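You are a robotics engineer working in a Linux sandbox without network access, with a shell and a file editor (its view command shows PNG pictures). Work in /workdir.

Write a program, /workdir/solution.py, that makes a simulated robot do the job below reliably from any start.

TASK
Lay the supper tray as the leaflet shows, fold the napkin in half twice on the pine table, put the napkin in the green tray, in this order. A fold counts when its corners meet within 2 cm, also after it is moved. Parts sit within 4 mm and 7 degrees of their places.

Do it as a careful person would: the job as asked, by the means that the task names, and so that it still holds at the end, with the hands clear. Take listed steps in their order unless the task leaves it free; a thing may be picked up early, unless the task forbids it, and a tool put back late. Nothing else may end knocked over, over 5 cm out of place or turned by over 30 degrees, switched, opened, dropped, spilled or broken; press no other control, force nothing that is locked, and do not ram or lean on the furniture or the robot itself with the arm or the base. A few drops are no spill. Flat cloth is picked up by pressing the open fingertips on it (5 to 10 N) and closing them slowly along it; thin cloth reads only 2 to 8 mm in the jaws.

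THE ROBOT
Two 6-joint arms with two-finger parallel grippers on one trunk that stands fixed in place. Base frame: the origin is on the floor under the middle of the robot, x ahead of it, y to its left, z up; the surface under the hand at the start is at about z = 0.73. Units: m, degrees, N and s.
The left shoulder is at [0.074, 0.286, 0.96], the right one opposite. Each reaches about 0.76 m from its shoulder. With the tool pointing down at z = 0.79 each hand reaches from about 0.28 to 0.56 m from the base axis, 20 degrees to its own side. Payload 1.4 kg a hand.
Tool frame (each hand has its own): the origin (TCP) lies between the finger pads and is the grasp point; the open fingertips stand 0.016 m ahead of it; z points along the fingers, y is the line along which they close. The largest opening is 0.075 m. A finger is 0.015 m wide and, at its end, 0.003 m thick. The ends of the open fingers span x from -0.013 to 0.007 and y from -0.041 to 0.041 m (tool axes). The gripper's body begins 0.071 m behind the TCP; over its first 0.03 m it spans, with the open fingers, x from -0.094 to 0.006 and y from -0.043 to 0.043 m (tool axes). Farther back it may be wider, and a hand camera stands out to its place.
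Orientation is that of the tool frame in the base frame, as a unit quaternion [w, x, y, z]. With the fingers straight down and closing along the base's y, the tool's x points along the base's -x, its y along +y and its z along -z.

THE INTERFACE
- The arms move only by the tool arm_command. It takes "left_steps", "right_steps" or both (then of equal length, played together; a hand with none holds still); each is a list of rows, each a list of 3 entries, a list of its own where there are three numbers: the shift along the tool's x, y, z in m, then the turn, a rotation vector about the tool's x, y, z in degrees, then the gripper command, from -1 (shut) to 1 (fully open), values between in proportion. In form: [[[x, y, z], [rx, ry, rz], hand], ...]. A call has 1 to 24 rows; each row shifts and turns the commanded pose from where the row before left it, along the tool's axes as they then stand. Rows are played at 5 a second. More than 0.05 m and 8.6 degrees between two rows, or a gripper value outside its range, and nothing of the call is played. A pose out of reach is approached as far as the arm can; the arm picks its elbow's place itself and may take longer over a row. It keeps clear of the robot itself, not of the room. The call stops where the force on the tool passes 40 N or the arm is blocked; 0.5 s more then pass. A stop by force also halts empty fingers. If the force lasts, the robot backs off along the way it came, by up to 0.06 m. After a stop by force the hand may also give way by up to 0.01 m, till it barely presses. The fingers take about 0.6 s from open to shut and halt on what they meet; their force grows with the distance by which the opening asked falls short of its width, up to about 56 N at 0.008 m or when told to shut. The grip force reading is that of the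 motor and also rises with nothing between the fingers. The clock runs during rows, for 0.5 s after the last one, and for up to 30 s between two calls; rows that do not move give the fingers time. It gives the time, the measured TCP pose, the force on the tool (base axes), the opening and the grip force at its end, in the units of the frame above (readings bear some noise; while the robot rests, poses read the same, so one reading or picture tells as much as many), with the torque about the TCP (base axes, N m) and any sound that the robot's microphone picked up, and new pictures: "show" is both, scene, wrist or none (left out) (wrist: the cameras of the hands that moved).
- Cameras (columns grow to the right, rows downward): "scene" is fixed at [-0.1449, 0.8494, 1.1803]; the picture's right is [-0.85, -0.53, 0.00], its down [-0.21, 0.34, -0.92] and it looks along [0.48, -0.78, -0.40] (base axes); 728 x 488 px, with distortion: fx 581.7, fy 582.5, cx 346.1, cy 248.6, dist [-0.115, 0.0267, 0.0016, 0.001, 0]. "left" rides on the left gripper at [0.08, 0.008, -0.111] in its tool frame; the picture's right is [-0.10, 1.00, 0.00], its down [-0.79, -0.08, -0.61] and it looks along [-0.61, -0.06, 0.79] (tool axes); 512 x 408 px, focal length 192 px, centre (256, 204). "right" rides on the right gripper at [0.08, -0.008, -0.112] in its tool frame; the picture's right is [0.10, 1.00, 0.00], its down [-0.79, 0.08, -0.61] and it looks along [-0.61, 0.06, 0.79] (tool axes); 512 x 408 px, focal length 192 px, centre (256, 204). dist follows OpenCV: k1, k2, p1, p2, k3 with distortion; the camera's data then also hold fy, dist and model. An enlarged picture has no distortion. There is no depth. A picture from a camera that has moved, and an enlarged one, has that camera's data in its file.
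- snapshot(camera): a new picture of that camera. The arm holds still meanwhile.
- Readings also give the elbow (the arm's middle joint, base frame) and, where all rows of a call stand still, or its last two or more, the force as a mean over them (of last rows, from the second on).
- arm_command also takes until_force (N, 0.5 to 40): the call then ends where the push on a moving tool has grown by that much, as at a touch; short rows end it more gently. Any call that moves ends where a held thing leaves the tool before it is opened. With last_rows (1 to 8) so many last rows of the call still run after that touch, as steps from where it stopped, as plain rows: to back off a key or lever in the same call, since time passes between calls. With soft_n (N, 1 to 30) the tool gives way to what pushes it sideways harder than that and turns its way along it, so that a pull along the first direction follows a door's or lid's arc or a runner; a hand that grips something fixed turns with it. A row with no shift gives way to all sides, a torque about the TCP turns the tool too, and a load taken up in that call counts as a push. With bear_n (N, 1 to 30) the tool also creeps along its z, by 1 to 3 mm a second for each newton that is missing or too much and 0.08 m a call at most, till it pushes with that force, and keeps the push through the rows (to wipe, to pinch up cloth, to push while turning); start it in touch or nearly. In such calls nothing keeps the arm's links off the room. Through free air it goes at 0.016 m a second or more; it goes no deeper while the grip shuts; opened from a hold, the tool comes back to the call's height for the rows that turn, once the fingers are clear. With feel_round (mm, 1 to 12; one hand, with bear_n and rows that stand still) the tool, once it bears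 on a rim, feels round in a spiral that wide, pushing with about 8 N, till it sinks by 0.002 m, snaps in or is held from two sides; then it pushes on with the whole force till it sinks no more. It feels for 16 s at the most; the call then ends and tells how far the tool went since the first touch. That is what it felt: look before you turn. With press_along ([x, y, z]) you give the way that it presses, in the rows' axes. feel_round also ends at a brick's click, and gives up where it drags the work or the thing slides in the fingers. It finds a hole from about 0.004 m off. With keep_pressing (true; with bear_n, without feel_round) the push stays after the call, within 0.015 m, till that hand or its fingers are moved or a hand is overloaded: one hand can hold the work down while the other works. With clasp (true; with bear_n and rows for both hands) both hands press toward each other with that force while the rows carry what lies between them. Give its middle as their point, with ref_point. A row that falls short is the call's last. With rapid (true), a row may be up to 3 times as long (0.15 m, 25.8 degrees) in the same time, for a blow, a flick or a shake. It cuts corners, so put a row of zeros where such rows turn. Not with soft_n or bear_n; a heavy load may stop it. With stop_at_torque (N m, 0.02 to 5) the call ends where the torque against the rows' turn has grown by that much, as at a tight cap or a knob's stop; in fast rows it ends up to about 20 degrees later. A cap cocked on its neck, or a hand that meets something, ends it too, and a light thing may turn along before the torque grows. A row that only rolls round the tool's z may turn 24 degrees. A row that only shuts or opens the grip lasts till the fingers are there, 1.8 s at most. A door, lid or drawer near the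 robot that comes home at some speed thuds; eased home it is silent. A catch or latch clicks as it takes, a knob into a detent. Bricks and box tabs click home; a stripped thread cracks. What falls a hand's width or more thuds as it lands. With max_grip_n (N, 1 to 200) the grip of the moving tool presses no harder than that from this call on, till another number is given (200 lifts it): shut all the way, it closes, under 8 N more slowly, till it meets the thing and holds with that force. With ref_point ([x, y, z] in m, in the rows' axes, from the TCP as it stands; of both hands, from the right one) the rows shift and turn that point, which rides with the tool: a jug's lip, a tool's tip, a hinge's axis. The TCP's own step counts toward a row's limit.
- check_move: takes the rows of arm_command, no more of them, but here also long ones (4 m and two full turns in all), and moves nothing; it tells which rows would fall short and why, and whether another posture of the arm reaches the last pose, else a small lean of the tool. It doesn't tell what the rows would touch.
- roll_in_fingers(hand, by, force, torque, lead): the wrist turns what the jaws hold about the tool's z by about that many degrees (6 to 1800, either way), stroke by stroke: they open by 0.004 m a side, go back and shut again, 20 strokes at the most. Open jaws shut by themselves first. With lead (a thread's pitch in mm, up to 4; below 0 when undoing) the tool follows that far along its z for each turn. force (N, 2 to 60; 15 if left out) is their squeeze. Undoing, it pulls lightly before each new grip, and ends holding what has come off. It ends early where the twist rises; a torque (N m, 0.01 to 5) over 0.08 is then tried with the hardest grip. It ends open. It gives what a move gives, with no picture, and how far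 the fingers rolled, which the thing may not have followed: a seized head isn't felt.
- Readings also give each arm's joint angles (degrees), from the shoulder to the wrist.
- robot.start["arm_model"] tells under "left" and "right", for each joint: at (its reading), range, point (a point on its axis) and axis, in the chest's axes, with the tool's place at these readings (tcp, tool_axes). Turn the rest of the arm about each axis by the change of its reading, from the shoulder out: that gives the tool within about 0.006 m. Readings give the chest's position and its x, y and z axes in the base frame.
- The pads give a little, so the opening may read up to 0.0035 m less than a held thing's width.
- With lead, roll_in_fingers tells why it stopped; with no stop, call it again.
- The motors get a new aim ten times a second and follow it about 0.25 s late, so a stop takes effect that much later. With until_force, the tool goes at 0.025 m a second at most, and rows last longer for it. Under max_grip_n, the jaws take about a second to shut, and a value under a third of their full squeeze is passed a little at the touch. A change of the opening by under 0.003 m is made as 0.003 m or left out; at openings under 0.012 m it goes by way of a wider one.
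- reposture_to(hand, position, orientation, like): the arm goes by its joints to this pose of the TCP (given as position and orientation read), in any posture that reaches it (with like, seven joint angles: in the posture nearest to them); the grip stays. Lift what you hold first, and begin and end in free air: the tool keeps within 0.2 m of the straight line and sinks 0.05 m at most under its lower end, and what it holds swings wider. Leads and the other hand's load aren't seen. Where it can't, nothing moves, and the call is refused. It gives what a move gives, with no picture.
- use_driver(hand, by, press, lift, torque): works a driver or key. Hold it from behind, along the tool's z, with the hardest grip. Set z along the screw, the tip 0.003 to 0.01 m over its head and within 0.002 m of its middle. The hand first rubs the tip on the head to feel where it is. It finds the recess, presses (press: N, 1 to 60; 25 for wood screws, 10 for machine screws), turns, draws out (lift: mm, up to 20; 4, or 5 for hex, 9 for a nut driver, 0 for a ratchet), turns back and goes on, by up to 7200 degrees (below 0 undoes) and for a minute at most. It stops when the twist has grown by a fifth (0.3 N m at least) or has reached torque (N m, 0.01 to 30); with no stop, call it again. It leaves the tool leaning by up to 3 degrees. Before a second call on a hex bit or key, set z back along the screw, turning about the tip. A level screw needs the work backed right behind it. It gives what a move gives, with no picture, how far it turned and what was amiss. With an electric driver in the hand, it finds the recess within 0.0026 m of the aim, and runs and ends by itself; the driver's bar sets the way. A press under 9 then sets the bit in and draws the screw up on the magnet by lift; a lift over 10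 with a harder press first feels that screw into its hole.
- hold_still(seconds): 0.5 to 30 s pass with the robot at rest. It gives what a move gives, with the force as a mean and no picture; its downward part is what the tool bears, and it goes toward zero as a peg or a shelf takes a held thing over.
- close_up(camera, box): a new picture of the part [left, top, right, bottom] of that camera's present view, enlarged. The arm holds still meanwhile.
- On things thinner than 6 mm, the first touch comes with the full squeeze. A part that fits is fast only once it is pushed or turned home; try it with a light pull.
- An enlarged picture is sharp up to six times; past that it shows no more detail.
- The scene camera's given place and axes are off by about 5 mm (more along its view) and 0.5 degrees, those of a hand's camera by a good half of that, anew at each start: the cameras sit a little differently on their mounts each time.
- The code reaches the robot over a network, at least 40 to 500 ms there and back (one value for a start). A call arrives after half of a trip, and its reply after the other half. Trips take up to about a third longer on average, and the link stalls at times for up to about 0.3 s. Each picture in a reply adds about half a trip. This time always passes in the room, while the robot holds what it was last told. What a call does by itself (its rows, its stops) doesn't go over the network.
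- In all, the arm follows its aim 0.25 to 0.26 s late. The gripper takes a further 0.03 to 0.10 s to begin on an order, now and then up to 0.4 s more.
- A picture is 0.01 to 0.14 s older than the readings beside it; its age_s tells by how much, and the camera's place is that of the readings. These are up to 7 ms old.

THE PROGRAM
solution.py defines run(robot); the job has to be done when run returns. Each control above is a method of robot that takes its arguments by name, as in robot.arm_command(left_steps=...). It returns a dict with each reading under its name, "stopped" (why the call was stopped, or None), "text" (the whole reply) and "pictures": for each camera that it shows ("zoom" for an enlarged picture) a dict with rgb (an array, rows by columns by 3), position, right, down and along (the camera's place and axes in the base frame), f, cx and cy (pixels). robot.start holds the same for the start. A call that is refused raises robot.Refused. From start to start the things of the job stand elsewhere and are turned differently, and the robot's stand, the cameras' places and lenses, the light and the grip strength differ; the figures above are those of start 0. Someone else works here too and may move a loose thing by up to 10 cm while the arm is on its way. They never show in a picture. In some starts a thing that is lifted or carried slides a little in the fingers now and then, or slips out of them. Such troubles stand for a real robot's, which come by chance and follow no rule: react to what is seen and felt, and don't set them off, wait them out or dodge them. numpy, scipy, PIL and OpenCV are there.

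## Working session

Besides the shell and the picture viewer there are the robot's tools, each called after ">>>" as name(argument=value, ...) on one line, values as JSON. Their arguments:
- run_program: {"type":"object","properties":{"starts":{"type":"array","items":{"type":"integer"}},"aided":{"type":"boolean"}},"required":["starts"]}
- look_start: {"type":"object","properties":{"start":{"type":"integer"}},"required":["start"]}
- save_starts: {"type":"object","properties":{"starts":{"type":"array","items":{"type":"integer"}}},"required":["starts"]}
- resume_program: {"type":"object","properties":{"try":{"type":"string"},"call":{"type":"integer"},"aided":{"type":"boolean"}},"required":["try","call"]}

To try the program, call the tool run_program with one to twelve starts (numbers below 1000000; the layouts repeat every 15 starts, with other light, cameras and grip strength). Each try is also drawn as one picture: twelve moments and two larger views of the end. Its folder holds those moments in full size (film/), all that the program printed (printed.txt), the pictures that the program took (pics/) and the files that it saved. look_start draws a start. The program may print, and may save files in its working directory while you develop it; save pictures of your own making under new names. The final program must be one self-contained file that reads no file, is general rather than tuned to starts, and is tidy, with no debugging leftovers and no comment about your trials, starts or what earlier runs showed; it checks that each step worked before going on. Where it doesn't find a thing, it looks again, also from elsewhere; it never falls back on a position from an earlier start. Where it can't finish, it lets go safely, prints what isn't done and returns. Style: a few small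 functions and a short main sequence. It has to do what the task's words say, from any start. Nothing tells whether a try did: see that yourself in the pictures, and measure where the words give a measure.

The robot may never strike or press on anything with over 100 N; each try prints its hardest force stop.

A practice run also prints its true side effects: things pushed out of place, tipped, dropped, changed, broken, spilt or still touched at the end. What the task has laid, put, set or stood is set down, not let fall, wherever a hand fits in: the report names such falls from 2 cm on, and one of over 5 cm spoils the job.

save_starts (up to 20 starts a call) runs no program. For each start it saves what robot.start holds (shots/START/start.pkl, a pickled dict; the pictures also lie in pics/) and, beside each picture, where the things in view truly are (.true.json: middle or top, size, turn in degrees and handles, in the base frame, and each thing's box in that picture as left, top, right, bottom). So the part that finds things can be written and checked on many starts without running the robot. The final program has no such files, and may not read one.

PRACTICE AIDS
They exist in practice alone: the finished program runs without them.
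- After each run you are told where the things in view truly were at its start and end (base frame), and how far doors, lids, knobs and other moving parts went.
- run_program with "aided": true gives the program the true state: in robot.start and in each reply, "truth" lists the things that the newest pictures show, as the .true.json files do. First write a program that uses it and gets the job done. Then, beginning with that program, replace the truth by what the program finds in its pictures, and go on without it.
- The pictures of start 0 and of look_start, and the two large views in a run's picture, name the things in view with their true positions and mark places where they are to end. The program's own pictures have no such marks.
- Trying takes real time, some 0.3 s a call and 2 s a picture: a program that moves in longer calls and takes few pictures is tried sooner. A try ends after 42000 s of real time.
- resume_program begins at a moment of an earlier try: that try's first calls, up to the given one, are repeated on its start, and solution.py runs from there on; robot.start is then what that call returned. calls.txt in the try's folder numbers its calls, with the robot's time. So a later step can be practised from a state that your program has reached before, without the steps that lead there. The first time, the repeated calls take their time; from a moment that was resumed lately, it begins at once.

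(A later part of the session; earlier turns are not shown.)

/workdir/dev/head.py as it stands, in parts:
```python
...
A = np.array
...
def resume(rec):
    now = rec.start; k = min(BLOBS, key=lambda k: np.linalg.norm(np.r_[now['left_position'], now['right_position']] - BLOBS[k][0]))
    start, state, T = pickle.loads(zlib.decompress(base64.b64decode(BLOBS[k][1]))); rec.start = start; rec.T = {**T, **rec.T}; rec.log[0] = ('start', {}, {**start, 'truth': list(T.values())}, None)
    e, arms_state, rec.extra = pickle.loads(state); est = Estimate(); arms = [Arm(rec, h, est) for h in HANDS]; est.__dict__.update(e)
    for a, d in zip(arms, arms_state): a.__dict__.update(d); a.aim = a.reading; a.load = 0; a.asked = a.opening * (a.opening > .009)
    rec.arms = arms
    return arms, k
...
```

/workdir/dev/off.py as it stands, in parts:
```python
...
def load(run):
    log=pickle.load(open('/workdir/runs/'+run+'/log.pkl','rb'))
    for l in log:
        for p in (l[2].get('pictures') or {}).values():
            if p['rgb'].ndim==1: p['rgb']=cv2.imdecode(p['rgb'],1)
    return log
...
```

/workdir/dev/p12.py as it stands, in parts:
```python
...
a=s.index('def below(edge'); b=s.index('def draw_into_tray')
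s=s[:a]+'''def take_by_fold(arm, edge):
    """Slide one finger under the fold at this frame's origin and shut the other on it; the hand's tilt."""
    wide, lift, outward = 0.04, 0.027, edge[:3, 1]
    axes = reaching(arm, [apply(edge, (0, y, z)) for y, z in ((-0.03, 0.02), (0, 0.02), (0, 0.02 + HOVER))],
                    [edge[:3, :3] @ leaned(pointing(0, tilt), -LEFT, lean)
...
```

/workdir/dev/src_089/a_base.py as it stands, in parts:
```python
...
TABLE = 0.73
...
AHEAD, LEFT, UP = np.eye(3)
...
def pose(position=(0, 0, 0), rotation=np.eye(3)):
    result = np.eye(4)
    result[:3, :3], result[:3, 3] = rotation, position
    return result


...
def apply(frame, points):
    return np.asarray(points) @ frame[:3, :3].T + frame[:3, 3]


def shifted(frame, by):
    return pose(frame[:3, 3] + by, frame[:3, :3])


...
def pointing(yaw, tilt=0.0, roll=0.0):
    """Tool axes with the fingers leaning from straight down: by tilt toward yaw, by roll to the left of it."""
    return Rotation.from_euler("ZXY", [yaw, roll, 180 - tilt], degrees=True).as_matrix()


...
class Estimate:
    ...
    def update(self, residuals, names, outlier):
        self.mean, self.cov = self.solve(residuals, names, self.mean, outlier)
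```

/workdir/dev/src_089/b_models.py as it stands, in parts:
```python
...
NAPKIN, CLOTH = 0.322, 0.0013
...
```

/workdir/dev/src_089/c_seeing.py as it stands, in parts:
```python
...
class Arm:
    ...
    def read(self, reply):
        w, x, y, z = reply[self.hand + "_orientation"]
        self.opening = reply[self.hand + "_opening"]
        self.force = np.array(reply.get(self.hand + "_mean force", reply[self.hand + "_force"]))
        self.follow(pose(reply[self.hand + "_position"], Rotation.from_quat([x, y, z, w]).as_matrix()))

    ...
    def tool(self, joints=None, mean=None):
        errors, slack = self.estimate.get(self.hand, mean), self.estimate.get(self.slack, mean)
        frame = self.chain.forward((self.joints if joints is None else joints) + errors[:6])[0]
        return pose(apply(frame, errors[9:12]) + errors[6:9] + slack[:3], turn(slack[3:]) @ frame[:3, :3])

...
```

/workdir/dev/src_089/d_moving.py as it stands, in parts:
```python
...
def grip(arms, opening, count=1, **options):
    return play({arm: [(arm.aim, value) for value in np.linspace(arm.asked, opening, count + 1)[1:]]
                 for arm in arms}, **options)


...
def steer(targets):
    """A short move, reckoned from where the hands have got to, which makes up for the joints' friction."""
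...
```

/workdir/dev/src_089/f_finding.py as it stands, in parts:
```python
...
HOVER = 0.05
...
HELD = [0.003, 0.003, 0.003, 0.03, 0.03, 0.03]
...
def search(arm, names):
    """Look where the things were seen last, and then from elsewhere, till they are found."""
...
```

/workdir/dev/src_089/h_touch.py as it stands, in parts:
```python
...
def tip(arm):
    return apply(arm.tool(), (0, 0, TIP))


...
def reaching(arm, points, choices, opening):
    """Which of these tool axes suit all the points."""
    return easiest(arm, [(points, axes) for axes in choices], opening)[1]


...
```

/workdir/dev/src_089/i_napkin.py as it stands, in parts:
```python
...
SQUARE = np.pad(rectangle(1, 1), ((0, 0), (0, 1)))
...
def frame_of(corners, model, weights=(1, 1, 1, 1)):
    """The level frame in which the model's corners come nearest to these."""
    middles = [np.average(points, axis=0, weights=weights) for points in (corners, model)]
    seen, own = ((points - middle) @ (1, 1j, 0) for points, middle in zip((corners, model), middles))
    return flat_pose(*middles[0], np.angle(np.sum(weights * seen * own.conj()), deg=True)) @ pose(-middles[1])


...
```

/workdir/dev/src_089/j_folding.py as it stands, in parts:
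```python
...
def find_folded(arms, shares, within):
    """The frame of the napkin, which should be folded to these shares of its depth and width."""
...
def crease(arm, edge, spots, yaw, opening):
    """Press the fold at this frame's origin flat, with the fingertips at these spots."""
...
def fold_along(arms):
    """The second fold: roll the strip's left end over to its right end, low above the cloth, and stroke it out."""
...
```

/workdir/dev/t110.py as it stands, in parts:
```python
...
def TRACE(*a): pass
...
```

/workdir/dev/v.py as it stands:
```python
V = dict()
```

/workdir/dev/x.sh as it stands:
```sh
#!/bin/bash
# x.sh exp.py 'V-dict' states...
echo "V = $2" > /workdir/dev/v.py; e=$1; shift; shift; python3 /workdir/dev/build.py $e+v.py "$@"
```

View /workdir/dev/m1.jpg

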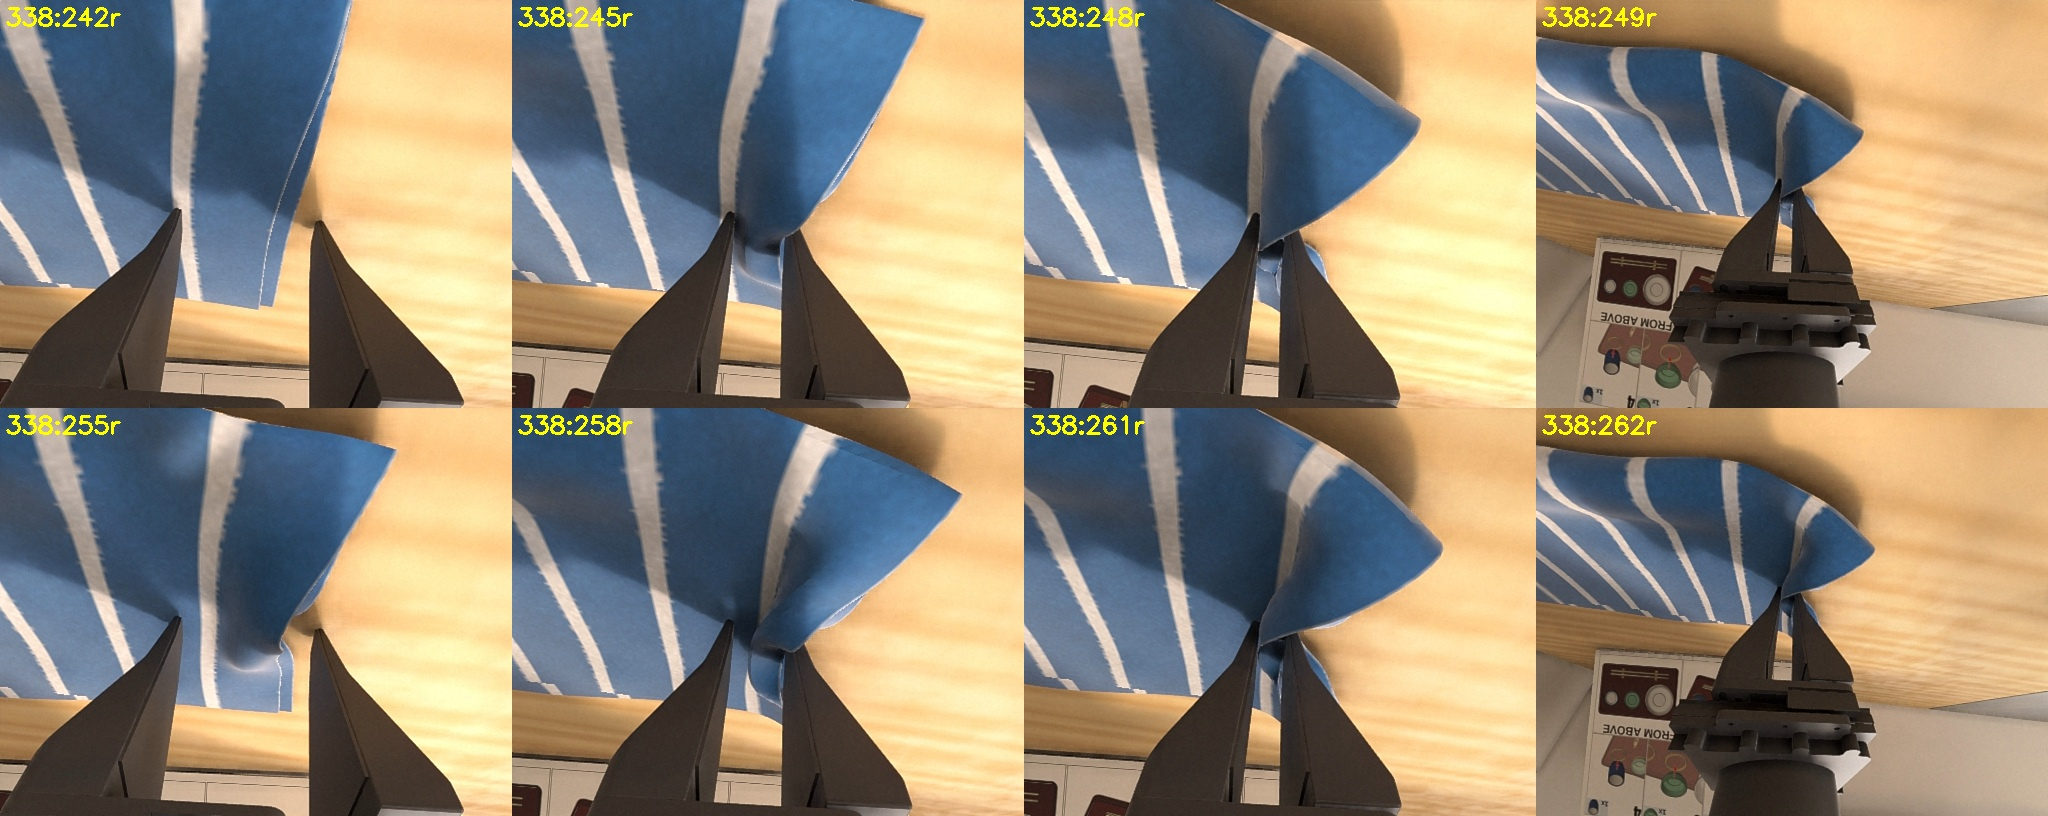

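```bash
cd /workdir/dev; cat > t120.py <<'E'
import re,glob,sys,numpy as np
rows=[]
for d in sorted(glob.glob('/workdir/runs/0*_start*')):
    run=d.split('/')[-1]
    if run[:3] not in sys.argv[1:]: continue
    try: t=open(d+'/out.txt').read()
    except: continue
    if 'napkin FOLD1' not in t: continue
    t=t[t.index('napkin FOLD1'):]
    m=re.search(r'HELD \[([\d.]+)\] \[([\d.]+)\]',t)
    if not m: continue
    pre=t[:m.start()].splitlines()[-14:]
    calls=[l for l in pre if l.startswith('#') and ' t=' in l]
    zs=[float(re.search(r'r\d+ \[\s*\S+\s+\S+\s+([\d.]+)',l).group(1)) for l in calls[-4:]]
    st=[l for l in pre if 'steer' in l]
    ts=[float(re.search(r't=([\d.]+)',l).group(1)) for l in calls[-2:]]
    rows.append((float(m.group(2)),float(m.group(1)),run,int(run.split('start')[1])%15,len(st),np.round((np.array(zs)-zs[-1])*1e3).astype(int).tolist(),round(ts[1]-ts[0],1)))
for r in sorted(rows): print(*r)
E
python3 t120.py 036 038 042 058 076 079 089
```

```text
4.3 9.9 089_start344 14 1 [-3, -1, -1, 0] 1.6
4.4 10.5 042_start210 0 1 [-2, 0, 0, 0] 1.6
4.5 2.6 079_start296 11 1 [-3, -1, -1, 0] 1.9
4.9 7.2 076_start279 9 0 [-3, -3, 1, 0] 7.0
5.0 2.6 058_start230 5 1 [-2, 0, 1, 0] 2.4
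5.0 6.8 058_start237 12 1 [-4, 0, 0, 0] 6.4
5.2 3.0 079_start294 9 1 [-4, -1, -1, 0] 1.7
5.2 3.0 089_start339 9 1 [-3, -1, 0, 0] 1.6
5.3 2.6 038_start198 3 1 [-4, 0, 1, 0] 1.7
5.4 1.6 079_start304 4 1 [-3, 9, 7, 0] 1.7
5.5 2.6 036_start185 5 0 [-3, -5, 1, 0] 2.8
5.7 2.7 076_start280 10 0 [-4, -4, 0, 0] 2.1
5.7 2.8 076_start260 5 0 [-4, -4, 0, 0] 2.5
5.7 3.2 058_start245 5 1 [-4, -2, 0, 0] 6.2
5.7 9.9 089_start338 8 1 [-4, -3, -2, 0] 1.6
5.9 2.5 089_start340 10 1 [-5, -4, -2, 0] 1.8
5.9 2.7 038_start208 13 0 [-4, -4, -1, 0] 6.5
6.0 2.8 076_start275 5 1 [-5, -2, -2, 0] 2.2
6.1 2.1 058_start231 6 0 [-3, -3, 1, 0] 2.2
6.1 2.7 042_start219 9 0 [-3, -4, 1, 0] 1.8
6.2 2.7 042_start213 3 1 [-6, -3, -2, 0] 1.5
6.2 9.4 089_start336 6 0 [-3, -4, 1, 0] 2.2
6.3 7.8 076_start265 10 1 [-5, -3, -3, 0] 1.9
6.4 2.6 076_start261 6 0 [-4, -4, 1, 0] 1.8
6.5 2.2 038_start205 10 1 [-6, -4, -2, 0] 1.7
6.5 2.3 042_start211 1 0 [-4, -5, 0, 0] 7.3
6.5 2.7 058_start235 10 1 [-4, -3, -1, 0] 2.2
6.5 3.2 076_start272 2 0 [-5, -4, 0, 0] 11.4
6.6 2.5 079_start295 10 1 [-5, -4, -1, 0] 2.1
6.8 0.0 036_start189 9 1 [-5, 5, 1, 0] 1.8
6.8 2.7 036_start187 7 1 [-5, -2, -2, 0] 2.3
6.8 2.7 089_start346 1 1 [-5, -3, -2, 0] 1.9
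6.9 2.4 036_start191 11 1 [-5, -2, -2, 0] 1.8
6.9 2.5 042_start223 13 0 [-5, -5, 1, 0] 1.4
7.0 2.4 089_start343 13 1 [-5, -3, -1, 0] 1.5
7.0 2.6 079_start291 6 0 [-5, -4, -1, 0] 1.6
7.2 2.7 076_start287 2 1 [-5, -2, -2, 0] 2.0
7.2 2.8 038_start196 1 1 [-5, -3, -2, 0] 1.9
7.3 2.8 076_start276 6 1 [-5, -3, -2, 0] 1.6
7.6 2.4 079_start319 4 1 [-5, 2, 2, 0] 6.6
7.6 2.7 079_start299 14 1 [-6, -3, -3, 0] 1.4
7.7 2.3 089_start341 11 1 [-6, -4, -2, 0] 6.5
7.7 2.5 038_start201 6 0 [-5, -6, -1, 0] 3.0
7.7 2.5 089_start342 12 1 [-6, -4, -2, 0] 2.0
7.8 2.4 036_start181 1 1 [-6, -2, -1, 0] 2.8
7.8 2.6 042_start229 4 0 [-5, -6, 0, 0] 2.1
7.9 3.0 038_start200 5 1 [-6, -4, -3, 0] 6.9
8.0 2.1 036_start190 10 0 [-6, -7, -3, 0] 1.7
8.0 2.6 038_start197 2 1 [-6, -3, -1, 0] 2.3
8.1 2.4 058_start257 2 1 [-7, -5, -2, 0] 6.1
8.3 2.4 089_start345 0 1 [-7, -5, -3, 0] 1.9
8.3 2.5 089_start335 5 1 [-6, -3, -2, 0] 2.2
8.4 2.5 079_start334 4 0 [-6, -7, -2, 0] 2.8
8.4 2.7 042_start212 2 1 [-7, -5, -3, 0] 1.6
8.4 2.7 076_start264 9 1 [-6, -4, -3, 0] 1.7
8.5 2.3 042_start227 2 1 [-6, -4, -4, 0] 2.4
8.5 5.6 038_start199 4 0 [-6, -5, -1, 0] 7.3
8.6 1.6 058_start234 9 1 [-7, 2, 1, 0] 1.8
8.7 1.5 058_start250 10 1 [-8, -4, -3, 0] 1.8
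8.7 2.4 038_start209 14 1 [-7, -4, 0, 0] 1.5
8.7 2.4 042_start220 10 1 [-7, -6, -4, 0] 1.9
8.7 2.5 036_start180 0 1 [-7, -5, -4, 0] 2.5
9.1 8.0 036_start184 4 1 [-6, 1, 1, 0] 6.6
9.2 2.5 079_start309 9 1 [-7, -4, -4, 0] 1.4
9.4 2.0 058_start244 4 0 [-7, -7, -2, 0] 2.8
9.4 2.7 079_start292 7 1 [-8, -1, -1, 0] 10.8
9.5 2.2 058_start242 2 1 [-8, -5, -4, 0] 2.3
9.6 2.9 038_start207 12 1 [-8, -5, -4, 0] 1.8
9.7 5.7 042_start214 4 1 [-7, -1, -1, 0] 1.8
9.9 2.0 036_start182 2 1 [-7, -5, -3, 0] 2.1
10.1 2.7 042_start218 8 1 [-7, -6, -2, 0] 1.5
10.2 2.3 038_start203 8 1 [-9, -6, -5, 0] 2.0
10.3 2.6 036_start186 6 1 [-8, -5, -3, 0] 1.8
11.0 8.4 042_start216 6 1 [-9, -6, -4, 0] 2.3
14.1 2.2 089_start337 7 1 [-12, -9, -4, 0] 2.1
```

```bash
cd /workdir/dev; cat build.py; cat > t121.py <<'E'
import re,sys
out={}
for x in sys.argv[1:]:
    t=open('/workdir/runs/%s/out.txt'%x.replace('_','_start')).read()
    i=t.index('napkin FOLD1'); c=re.findall(r'corners (\[\[.*?\]\])',t[:i])[-1]
    m=re.search(r'HELD \[',t[i:]); pre=t[i:i+m.start()]
    call=int(re.findall(r'^#(\d+) t=',pre,re.M)[-1]); e=re.findall(r'NOTE end (-?\d+) (-?\d+)',pre)
    j=pre.index('napkin pressed'); before=int(re.findall(r'^#(\d+) t=',pre[:j],re.M)[-1])
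    out[x]=dict(corners=eval(c),end=tuple(map(int,e[-1])) if e else None,shut=call,before=before)
print('S =',out)
E
python3 t121.py 089_336 089_338 089_344 076_265 076_279 058_237 | tee s121.py
```

```text
"""build.py final | build.py a.py+b.py+.. [RUN:CALL ...] -> solution.py ; RUN:CALL embeds the state after that call (resume(r) restores it)"""
import sys,glob,pickle,zlib,base64,numpy as np
src=''.join(open(f).read() for f in sorted(glob.glob('/workdir/src/*.py')))
a=sys.argv[1:]
if a==['final']: out=''.join(l for l in src.splitlines(True) if not l.rstrip().endswith('# DEV')).rstrip()+'\n'
else:
    out=src+open('/workdir/dev/head.py').read(); B={}
    for x in a[1:]:
        run,call=x.split(':'); log=pickle.load(open('/workdir/runs/%s/log.pkl'%run.replace('_','_start'),'rb')); call=int(call)
        s={k:v for k,v in log[0][2].items() if k not in('truth','text')}
        s['pictures']={c:{**p,'rgb':np.zeros_like(p['rgb'])} for c,p in s['pictures'].items()}
        T={}
        for e in log[:call+1]:
            for t in e[2].get('truth') or []: T[t['name']]=t
        r=[e[2] for e in log[:call+1] if 'left_position' in e[2]][-1]
        B[int(run.split('_')[1])]=(list(r['left_position'])+list(r['right_position']),base64.b64encode(zlib.compress(pickle.dumps((s,log[call+1][3],T)))).decode())
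    out+='\nBLOBS=%r\n'%B
    if a: out+=''.join(open('/workdir/dev/'+f).read() for f in a[0].split('+'))
compile(out,'solution.py','exec'); open('/workdir/solution.py','w').write(out); print(len(out.splitlines()),'lines')
S = {'089_336': {'corners': [[586, 33], [429, 22], [450, -303], [605, -299]], 'end': (-4, -1), 'shut': 254, 'before': 246}, '089_338': {'corners': [[551, 38], [392, 33], [397, -294], [552, -297]], 'end': (-1, 1), 'shut': 247, 'before': 238}, '089_344': {'corners': [[575, 33], [417, 20], [443, -306], [599, -299]], 'end': (-5, -3), 'shut': 250, 'before': 241}, '076_265': {'corners': [[594, 38], [435, -1], [513, -317], [670, -286]], 'end': None, 'shut': 256, 'before': 247}, '076_279': {'corners': [[627, 29], [472, 7], [519, -317], [676, -301]], 'end': None, 'shut': 253, 'before': 245}, '058_237': {'corners': [[550, 33], [393, 38], [388, -289], [541, -300]], 'end': None, 'shut': 265, 'before': 256}}
```

```bash
cd /workdir/dev; cat s121.py > e43.py; cat >> e43.py <<'E'
def main(r):
    arms, k = resume(r); left, right = arms; right.asked = 0.0
    s = next(v for x, v in S.items() if x.endswith(str(k)))
    corners = np.c_[A(s['corners']) / 1e3, [TABLE] * 4]
    strip = frame_of(corners, SQUARE * (0.48, 1, 0) * NAPKIN / 2)
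    def scoop(arm, end):
        axes = reaching(arm, [apply(end, (0, -0.02, height)) for height in (0, HOVER)], [end[:3, :3] @ pointing(0, tilt) for tilt in range(20, 36, 2)], 0.052)
        end = end @ pose((*(A(s['end'] or (0, 0)) / 1e3), 0))
        print('  HELD0', arm.opening)
        if V['mode'] == 'reshut':
            steer({arm: shifted(arm.tool(), 0.005 * UP)}); print('  HELD lifted', arm.opening)
            if arm.opening > 0.004:
                grip([arm], 0.016, 2); grip([arm], 0.0, 2); print('  HELD again', arm.opening)
        TRACE('tips', arm); TRACE('napkin', 'scooped')
        return axes, (tip(arm) - end[:3, 3]) @ end[:3, 0]
    G = globals(); old = G['find_folded'], G['crease'], G['check_held']
    def held(a): print('  HELD now', a[0].opening); TRACE('tips', a[0]); old[2](a)
    G.update(find_folded=lambda *a: strip, crease=lambda *a: None, scoop_end=scoop, check_held=held)
    fold_along(arms)
    G.update(find_folded=old[0], crease=old[1], check_held=old[2])
    edge = find_folded(arms, (0.48, 0.51), 0.05) @ pose(NAPKIN / 4 * LEFT)
    TRACE('napkin', 'FOLD2')
    crease(right, edge, [(x, -0.02) for x in (0.04, -0.04, 0)], 0, 0.014)
    TRACE('napkin', 'creased')
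E
./x.sh e43.py "dict(mode='accept')" 089_336:254 089_338:247 089_344:250 076_265:256 076_279:253 058_237:265
cat > r43.sh <<'E'
for d in "$@"; do for f in /workdir/runs/${d}_start*; do echo -n "${f##*/}: "; grep "HELD\|Trace\|Failed\|Error" $f/out.txt | tr -d '\n' | sed 's/  */ /g'; python3 - $f <<'P'
import re,sys,numpy as np,itertools
t=open(sys.argv[1]+'/out.txt').read()
for n in ('FOLD2','creased','TRAY'):
    m=re.findall(r'napkin %s (\[\[.*?\]\])'%n,t)
    if m: c=np.array(eval(m[-1]))*1e3; print(' |',n,*[','.join('%d'%v for v in np.round(p-c[0])[:2]) for p in c[1:]],'max %.0f'%max(np.linalg.norm(a-b) for a,b in itertools.combinations(c,2)),end='')
print()
P
done; done
E
chmod +x r43.sh
```

```text
2030 lines
```

>>> resume_program(try="089_start338", call=247, aided=true)

```text
start 338: the program ran to its end; ended at 434 s after 52 calls; force stops 0; side effects: none; picture: runs/090_start338/film.png
truly, at the start (base frame, m): rice bowl middle [0.533, -0.195, 0.757], turned -135.0 degrees; relish dish middle [0.445, -0.322, 0.743], turned 145.0 degrees; tea cup middle [0.55, -0.338, 0.759], turned -26.0 degrees; long chopstick middle [0.235, 0.055, 0.747], turned 88.0 degrees; long chopstick middle [0.273, 0.053, 0.747], turned 88.0 degrees; napkin middle [0.487, 0.024, 0.731], its own corners [[0.653, -0.145, 0.731], [0.654, 0.178, 0.731], [0.331, 0.186, 0.731], [0.33, -0.137, 0.731]], 100% lying open; pine table top [0.548, -0.01, 0.73], turned 90.0 degrees; basket top [0.354, 0.319, 0.735], turned -100.0 degrees; supper tray middle [0.283, -0.285, 0.742], turned -90.0 degrees; chopstick stand middle [0.254, 0.054, 0.736], turned -92.0 degrees; green tray middle [0.354, 0.319, 0.745], turned -100.0 degrees
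truly, at the end (base frame, m): rice bowl middle [0.307, -0.207, 0.762], turned -134.0 degrees; relish dish middle [0.313, -0.301, 0.748], turned 145.0 degrees; tea cup middle [0.314, -0.38, 0.764], turned -25.0 degrees; long chopstick middle [0.223, -0.287, 0.753], turned 90.0 degrees; long chopstick middle [0.233, -0.286, 0.753], turned 90.0 degrees; napkin middle [0.461, -0.219, 0.735], its own corners [[0.562, -0.282, 0.731], [0.537, -0.288, 0.732], [0.488, -0.148, 0.734], [0.561, -0.273, 0.731]], 28% lying open; pine table top [0.548, -0.01, 0.73], turned 90.0 degrees; basket top [0.354, 0.319, 0.735], turned -100.0 degrees; supper tray middle [0.283, -0.285, 0.742], turned -90.0 degrees; chopstick stand middle [0.254, 0.054, 0.736], turned -92.0 degrees; supper tray leaflet middle [0.761, -0.09, 0.863], turned -81.0 degrees; green tray middle [0.354, 0.319, 0.745], turned -100.0 degrees
```

>>> resume_program(try="089_start336", call=254, aided=true)

```text
start 336: the program ran to its end; ended at 472 s after 53 calls; force stops 0; side effects: none; picture: runs/091_start336/film.png
truly, at the start (base frame, m): rice bowl middle [0.517, -0.218, 0.757], turned -164.0 degrees; relish dish middle [0.717, -0.376, 0.743], turned 162.0 degrees; tea cup middle [0.495, -0.363, 0.759], turned 15.0 degrees; long chopstick middle [0.286, -0.032, 0.747], turned 96.0 degrees; long chopstick middle [0.324, -0.028, 0.747], turned 96.0 degrees; napkin middle [0.481, -0.026, 0.74], its own corners [[0.608, -0.142, 0.731], [0.602, 0.091, 0.731], [0.378, 0.108, 0.731], [0.386, -0.133, 0.731]], 55% lying open; pine table top [0.598, -0.06, 0.73], turned 90.0 degrees; basket top [0.439, 0.25, 0.735], turned -102.0 degrees; chopstick stand middle [0.305, -0.03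, 0.736], turned -84.0 degrees; supper tray middle [0.333, -0.335, 0.742], turned -90.0 degrees; green tray middle [0.439, 0.25, 0.745], turned -102.0 degrees
truly, at the end (base frame, m): rice bowl middle [0.356, -0.257, 0.762], turned -163.0 degrees; relish dish middle [0.364, -0.352, 0.748], turned -153.0 degrees; tea cup middle [0.363, -0.428, 0.764], turned 15.0 degrees; long chopstick middle [0.272, -0.336, 0.753], turned 90.0 degrees; long chopstick middle [0.281, -0.336, 0.753], turned 89.0 degrees; napkin middle [0.518, -0.272, 0.734], its own corners [[0.628, -0.318, 0.731], [0.604, -0.337, 0.732], [0.607, -0.193, 0.731], [0.621, -0.31, 0.731]], 34% lying open; pine table top [0.598, -0.06, 0.73], turned 90.0 degrees; basket top [0.439, 0.25, 0.735], turned -102.0 degrees; supper tray middle [0.333, -0.335, 0.742], turned -90.0 degrees; chopstick stand middle [0.305, -0.03, 0.736], turned -84.0 degrees; green tray middle [0.439, 0.25, 0.745], turned -102.0 degrees; supper tray leaflet middle [0.876, -0.114, 0.863], turned -89.0 degrees
```

>>> resume_program(try="089_start344", call=250, aided=true)

```text
start 344: the program ran to its end; ended at 380 s after 36 calls; force stops 0; side effects: none; picture: runs/092_start344/film.png
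truly, at the start (base frame, m): rice bowl middle [0.632, -0.486, 0.757], turned 58.0 degrees; relish dish middle [0.623, -0.267, 0.743], turned 57.0 degrees; tea cup middle [0.487, -0.494, 0.759], turned -146.0 degrees; long chopstick middle [0.266, -0.039, 0.747], turned 115.0 degrees; long chopstick middle [0.301, -0.023, 0.747], turned 115.0 degrees; napkin middle [0.518, -0.054, 0.731], its own corners [[0.684, -0.222, 0.731], [0.684, 0.1, 0.731], [0.365, 0.099, 0.753], [0.362, -0.216, 0.731]], 100% lying open; pine table top [0.598, -0.11, 0.73], turned 90.0 degrees; basket top [0.373, 0.207, 0.735], turned -82.0 degrees; chopstick stand middle [0.284, -0.031, 0.736], turned -65.0 degrees; supper tray middle [0.333, -0.385, 0.742], turned -90.0 degrees; green tray middle [0.373, 0.207, 0.745], turned -82.0 degrees
truly, at the end (base frame, m): rice bowl middle [0.356, -0.306, 0.762], turned 58.0 degrees; relish dish middle [0.361, -0.402, 0.748], turned -18.0 degrees; tea cup middle [0.362, -0.48, 0.764], turned -177.0 degrees; long chopstick middle [0.272, -0.385, 0.753], turned 90.0 degrees; long chopstick middle [0.282, -0.386, 0.753], turned 90.0 degrees; napkin middle [0.523, -0.207, 0.735], its own corners [[0.6, -0.302, 0.731], [0.522, -0.233, 0.732], [0.615, -0.145, 0.731], [0.596, -0.292, 0.731]], 30% lying open; pine table top [0.598, -0.11, 0.73], turned 90.0 degrees; basket top [0.373, 0.207, 0.735], turned -82.0 degrees; chopstick stand middle [0.284, -0.031, 0.736], turned -65.0 degrees; supper tray middle [0.333, -0.385, 0.742], turned -90.0 degrees; supper tray leaflet middle [0.845, -0.208, 0.863], turned -87.0 degrees; green tray middle [0.373, 0.207, 0.745], turned -82.0 degrees
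```

```bash
cd /workdir/dev; ./r43.sh 090 091 092
```

```text
090_start338:  HELD0 0.0099 HELD now 0.0101 | FOLD2 -25,-5 -75,135 -2,9 max 154 | creased -25,-6 -74,134 -1,9 max 153
091_start336:  HELD0 0.0094 HELD now 0.0094 | FOLD2 -22,-19 -17,122 -7,7 max 141 | creased -24,-19 -21,125 -7,8 max 144
092_start344:  HELD0 0.0099 HELD now 0.0099 | FOLD2 -72,69 17,160 -3,10 max 161 | creased -78,69 15,157 -4,10 max 158
```

```bash
cd /workdir/dev; cat > t122.py <<'E'
# t122.py RUN_START... : first scoop close-ups (pressed, swept, shut), cropped round the fingertips
import sys,re,pickle,cv2,numpy as np
rows=[]
for x in sys.argv[1:]:
    n=0
    if ':' in x: x,n=x.split(':'); n=int(n)
    d='/workdir/runs/'+x.replace('_','_start'); t=open(d+'/out.txt').read(); t=t[t.index('napkin pressed'):] if 'napkin pressed' in t else t
    c=[int(v) for v in re.findall(r"^#(\d+) close_up \{'camera': 'right', 'box': \[126",t,re.M)][3*n:3*n+3]; log=pickle.load(open(d+'/log.pkl','rb'))
    h=re.findall(r'HELD \[([\d.]+)',t)[n]; ims=[]
    for i in c:
        im=cv2.imdecode(log[i][2]['pictures']['zoom']['rgb'],1)[110:330,130:390,::-1].copy(); im=cv2.resize(im,None,fx=1.25,fy=1.25)
        cv2.putText(im,'%s %s'%(x[4:],h),(3,18),0,.6,(0,255,255),2); ims.append(im)
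    rows.append(np.hstack(ims))
if len(rows)%2: rows.append(rows[0]*0)
cv2.imwrite('m1.jpg',np.vstack([np.hstack(rows[i:i+2]) for i in range(0,len(rows),2)]))
E
python3 t122.py 089_336 089_335 089_338 089_341 089_344 089_343 076_265 089_345 076_279 089_346
```

```text
(no output)
```

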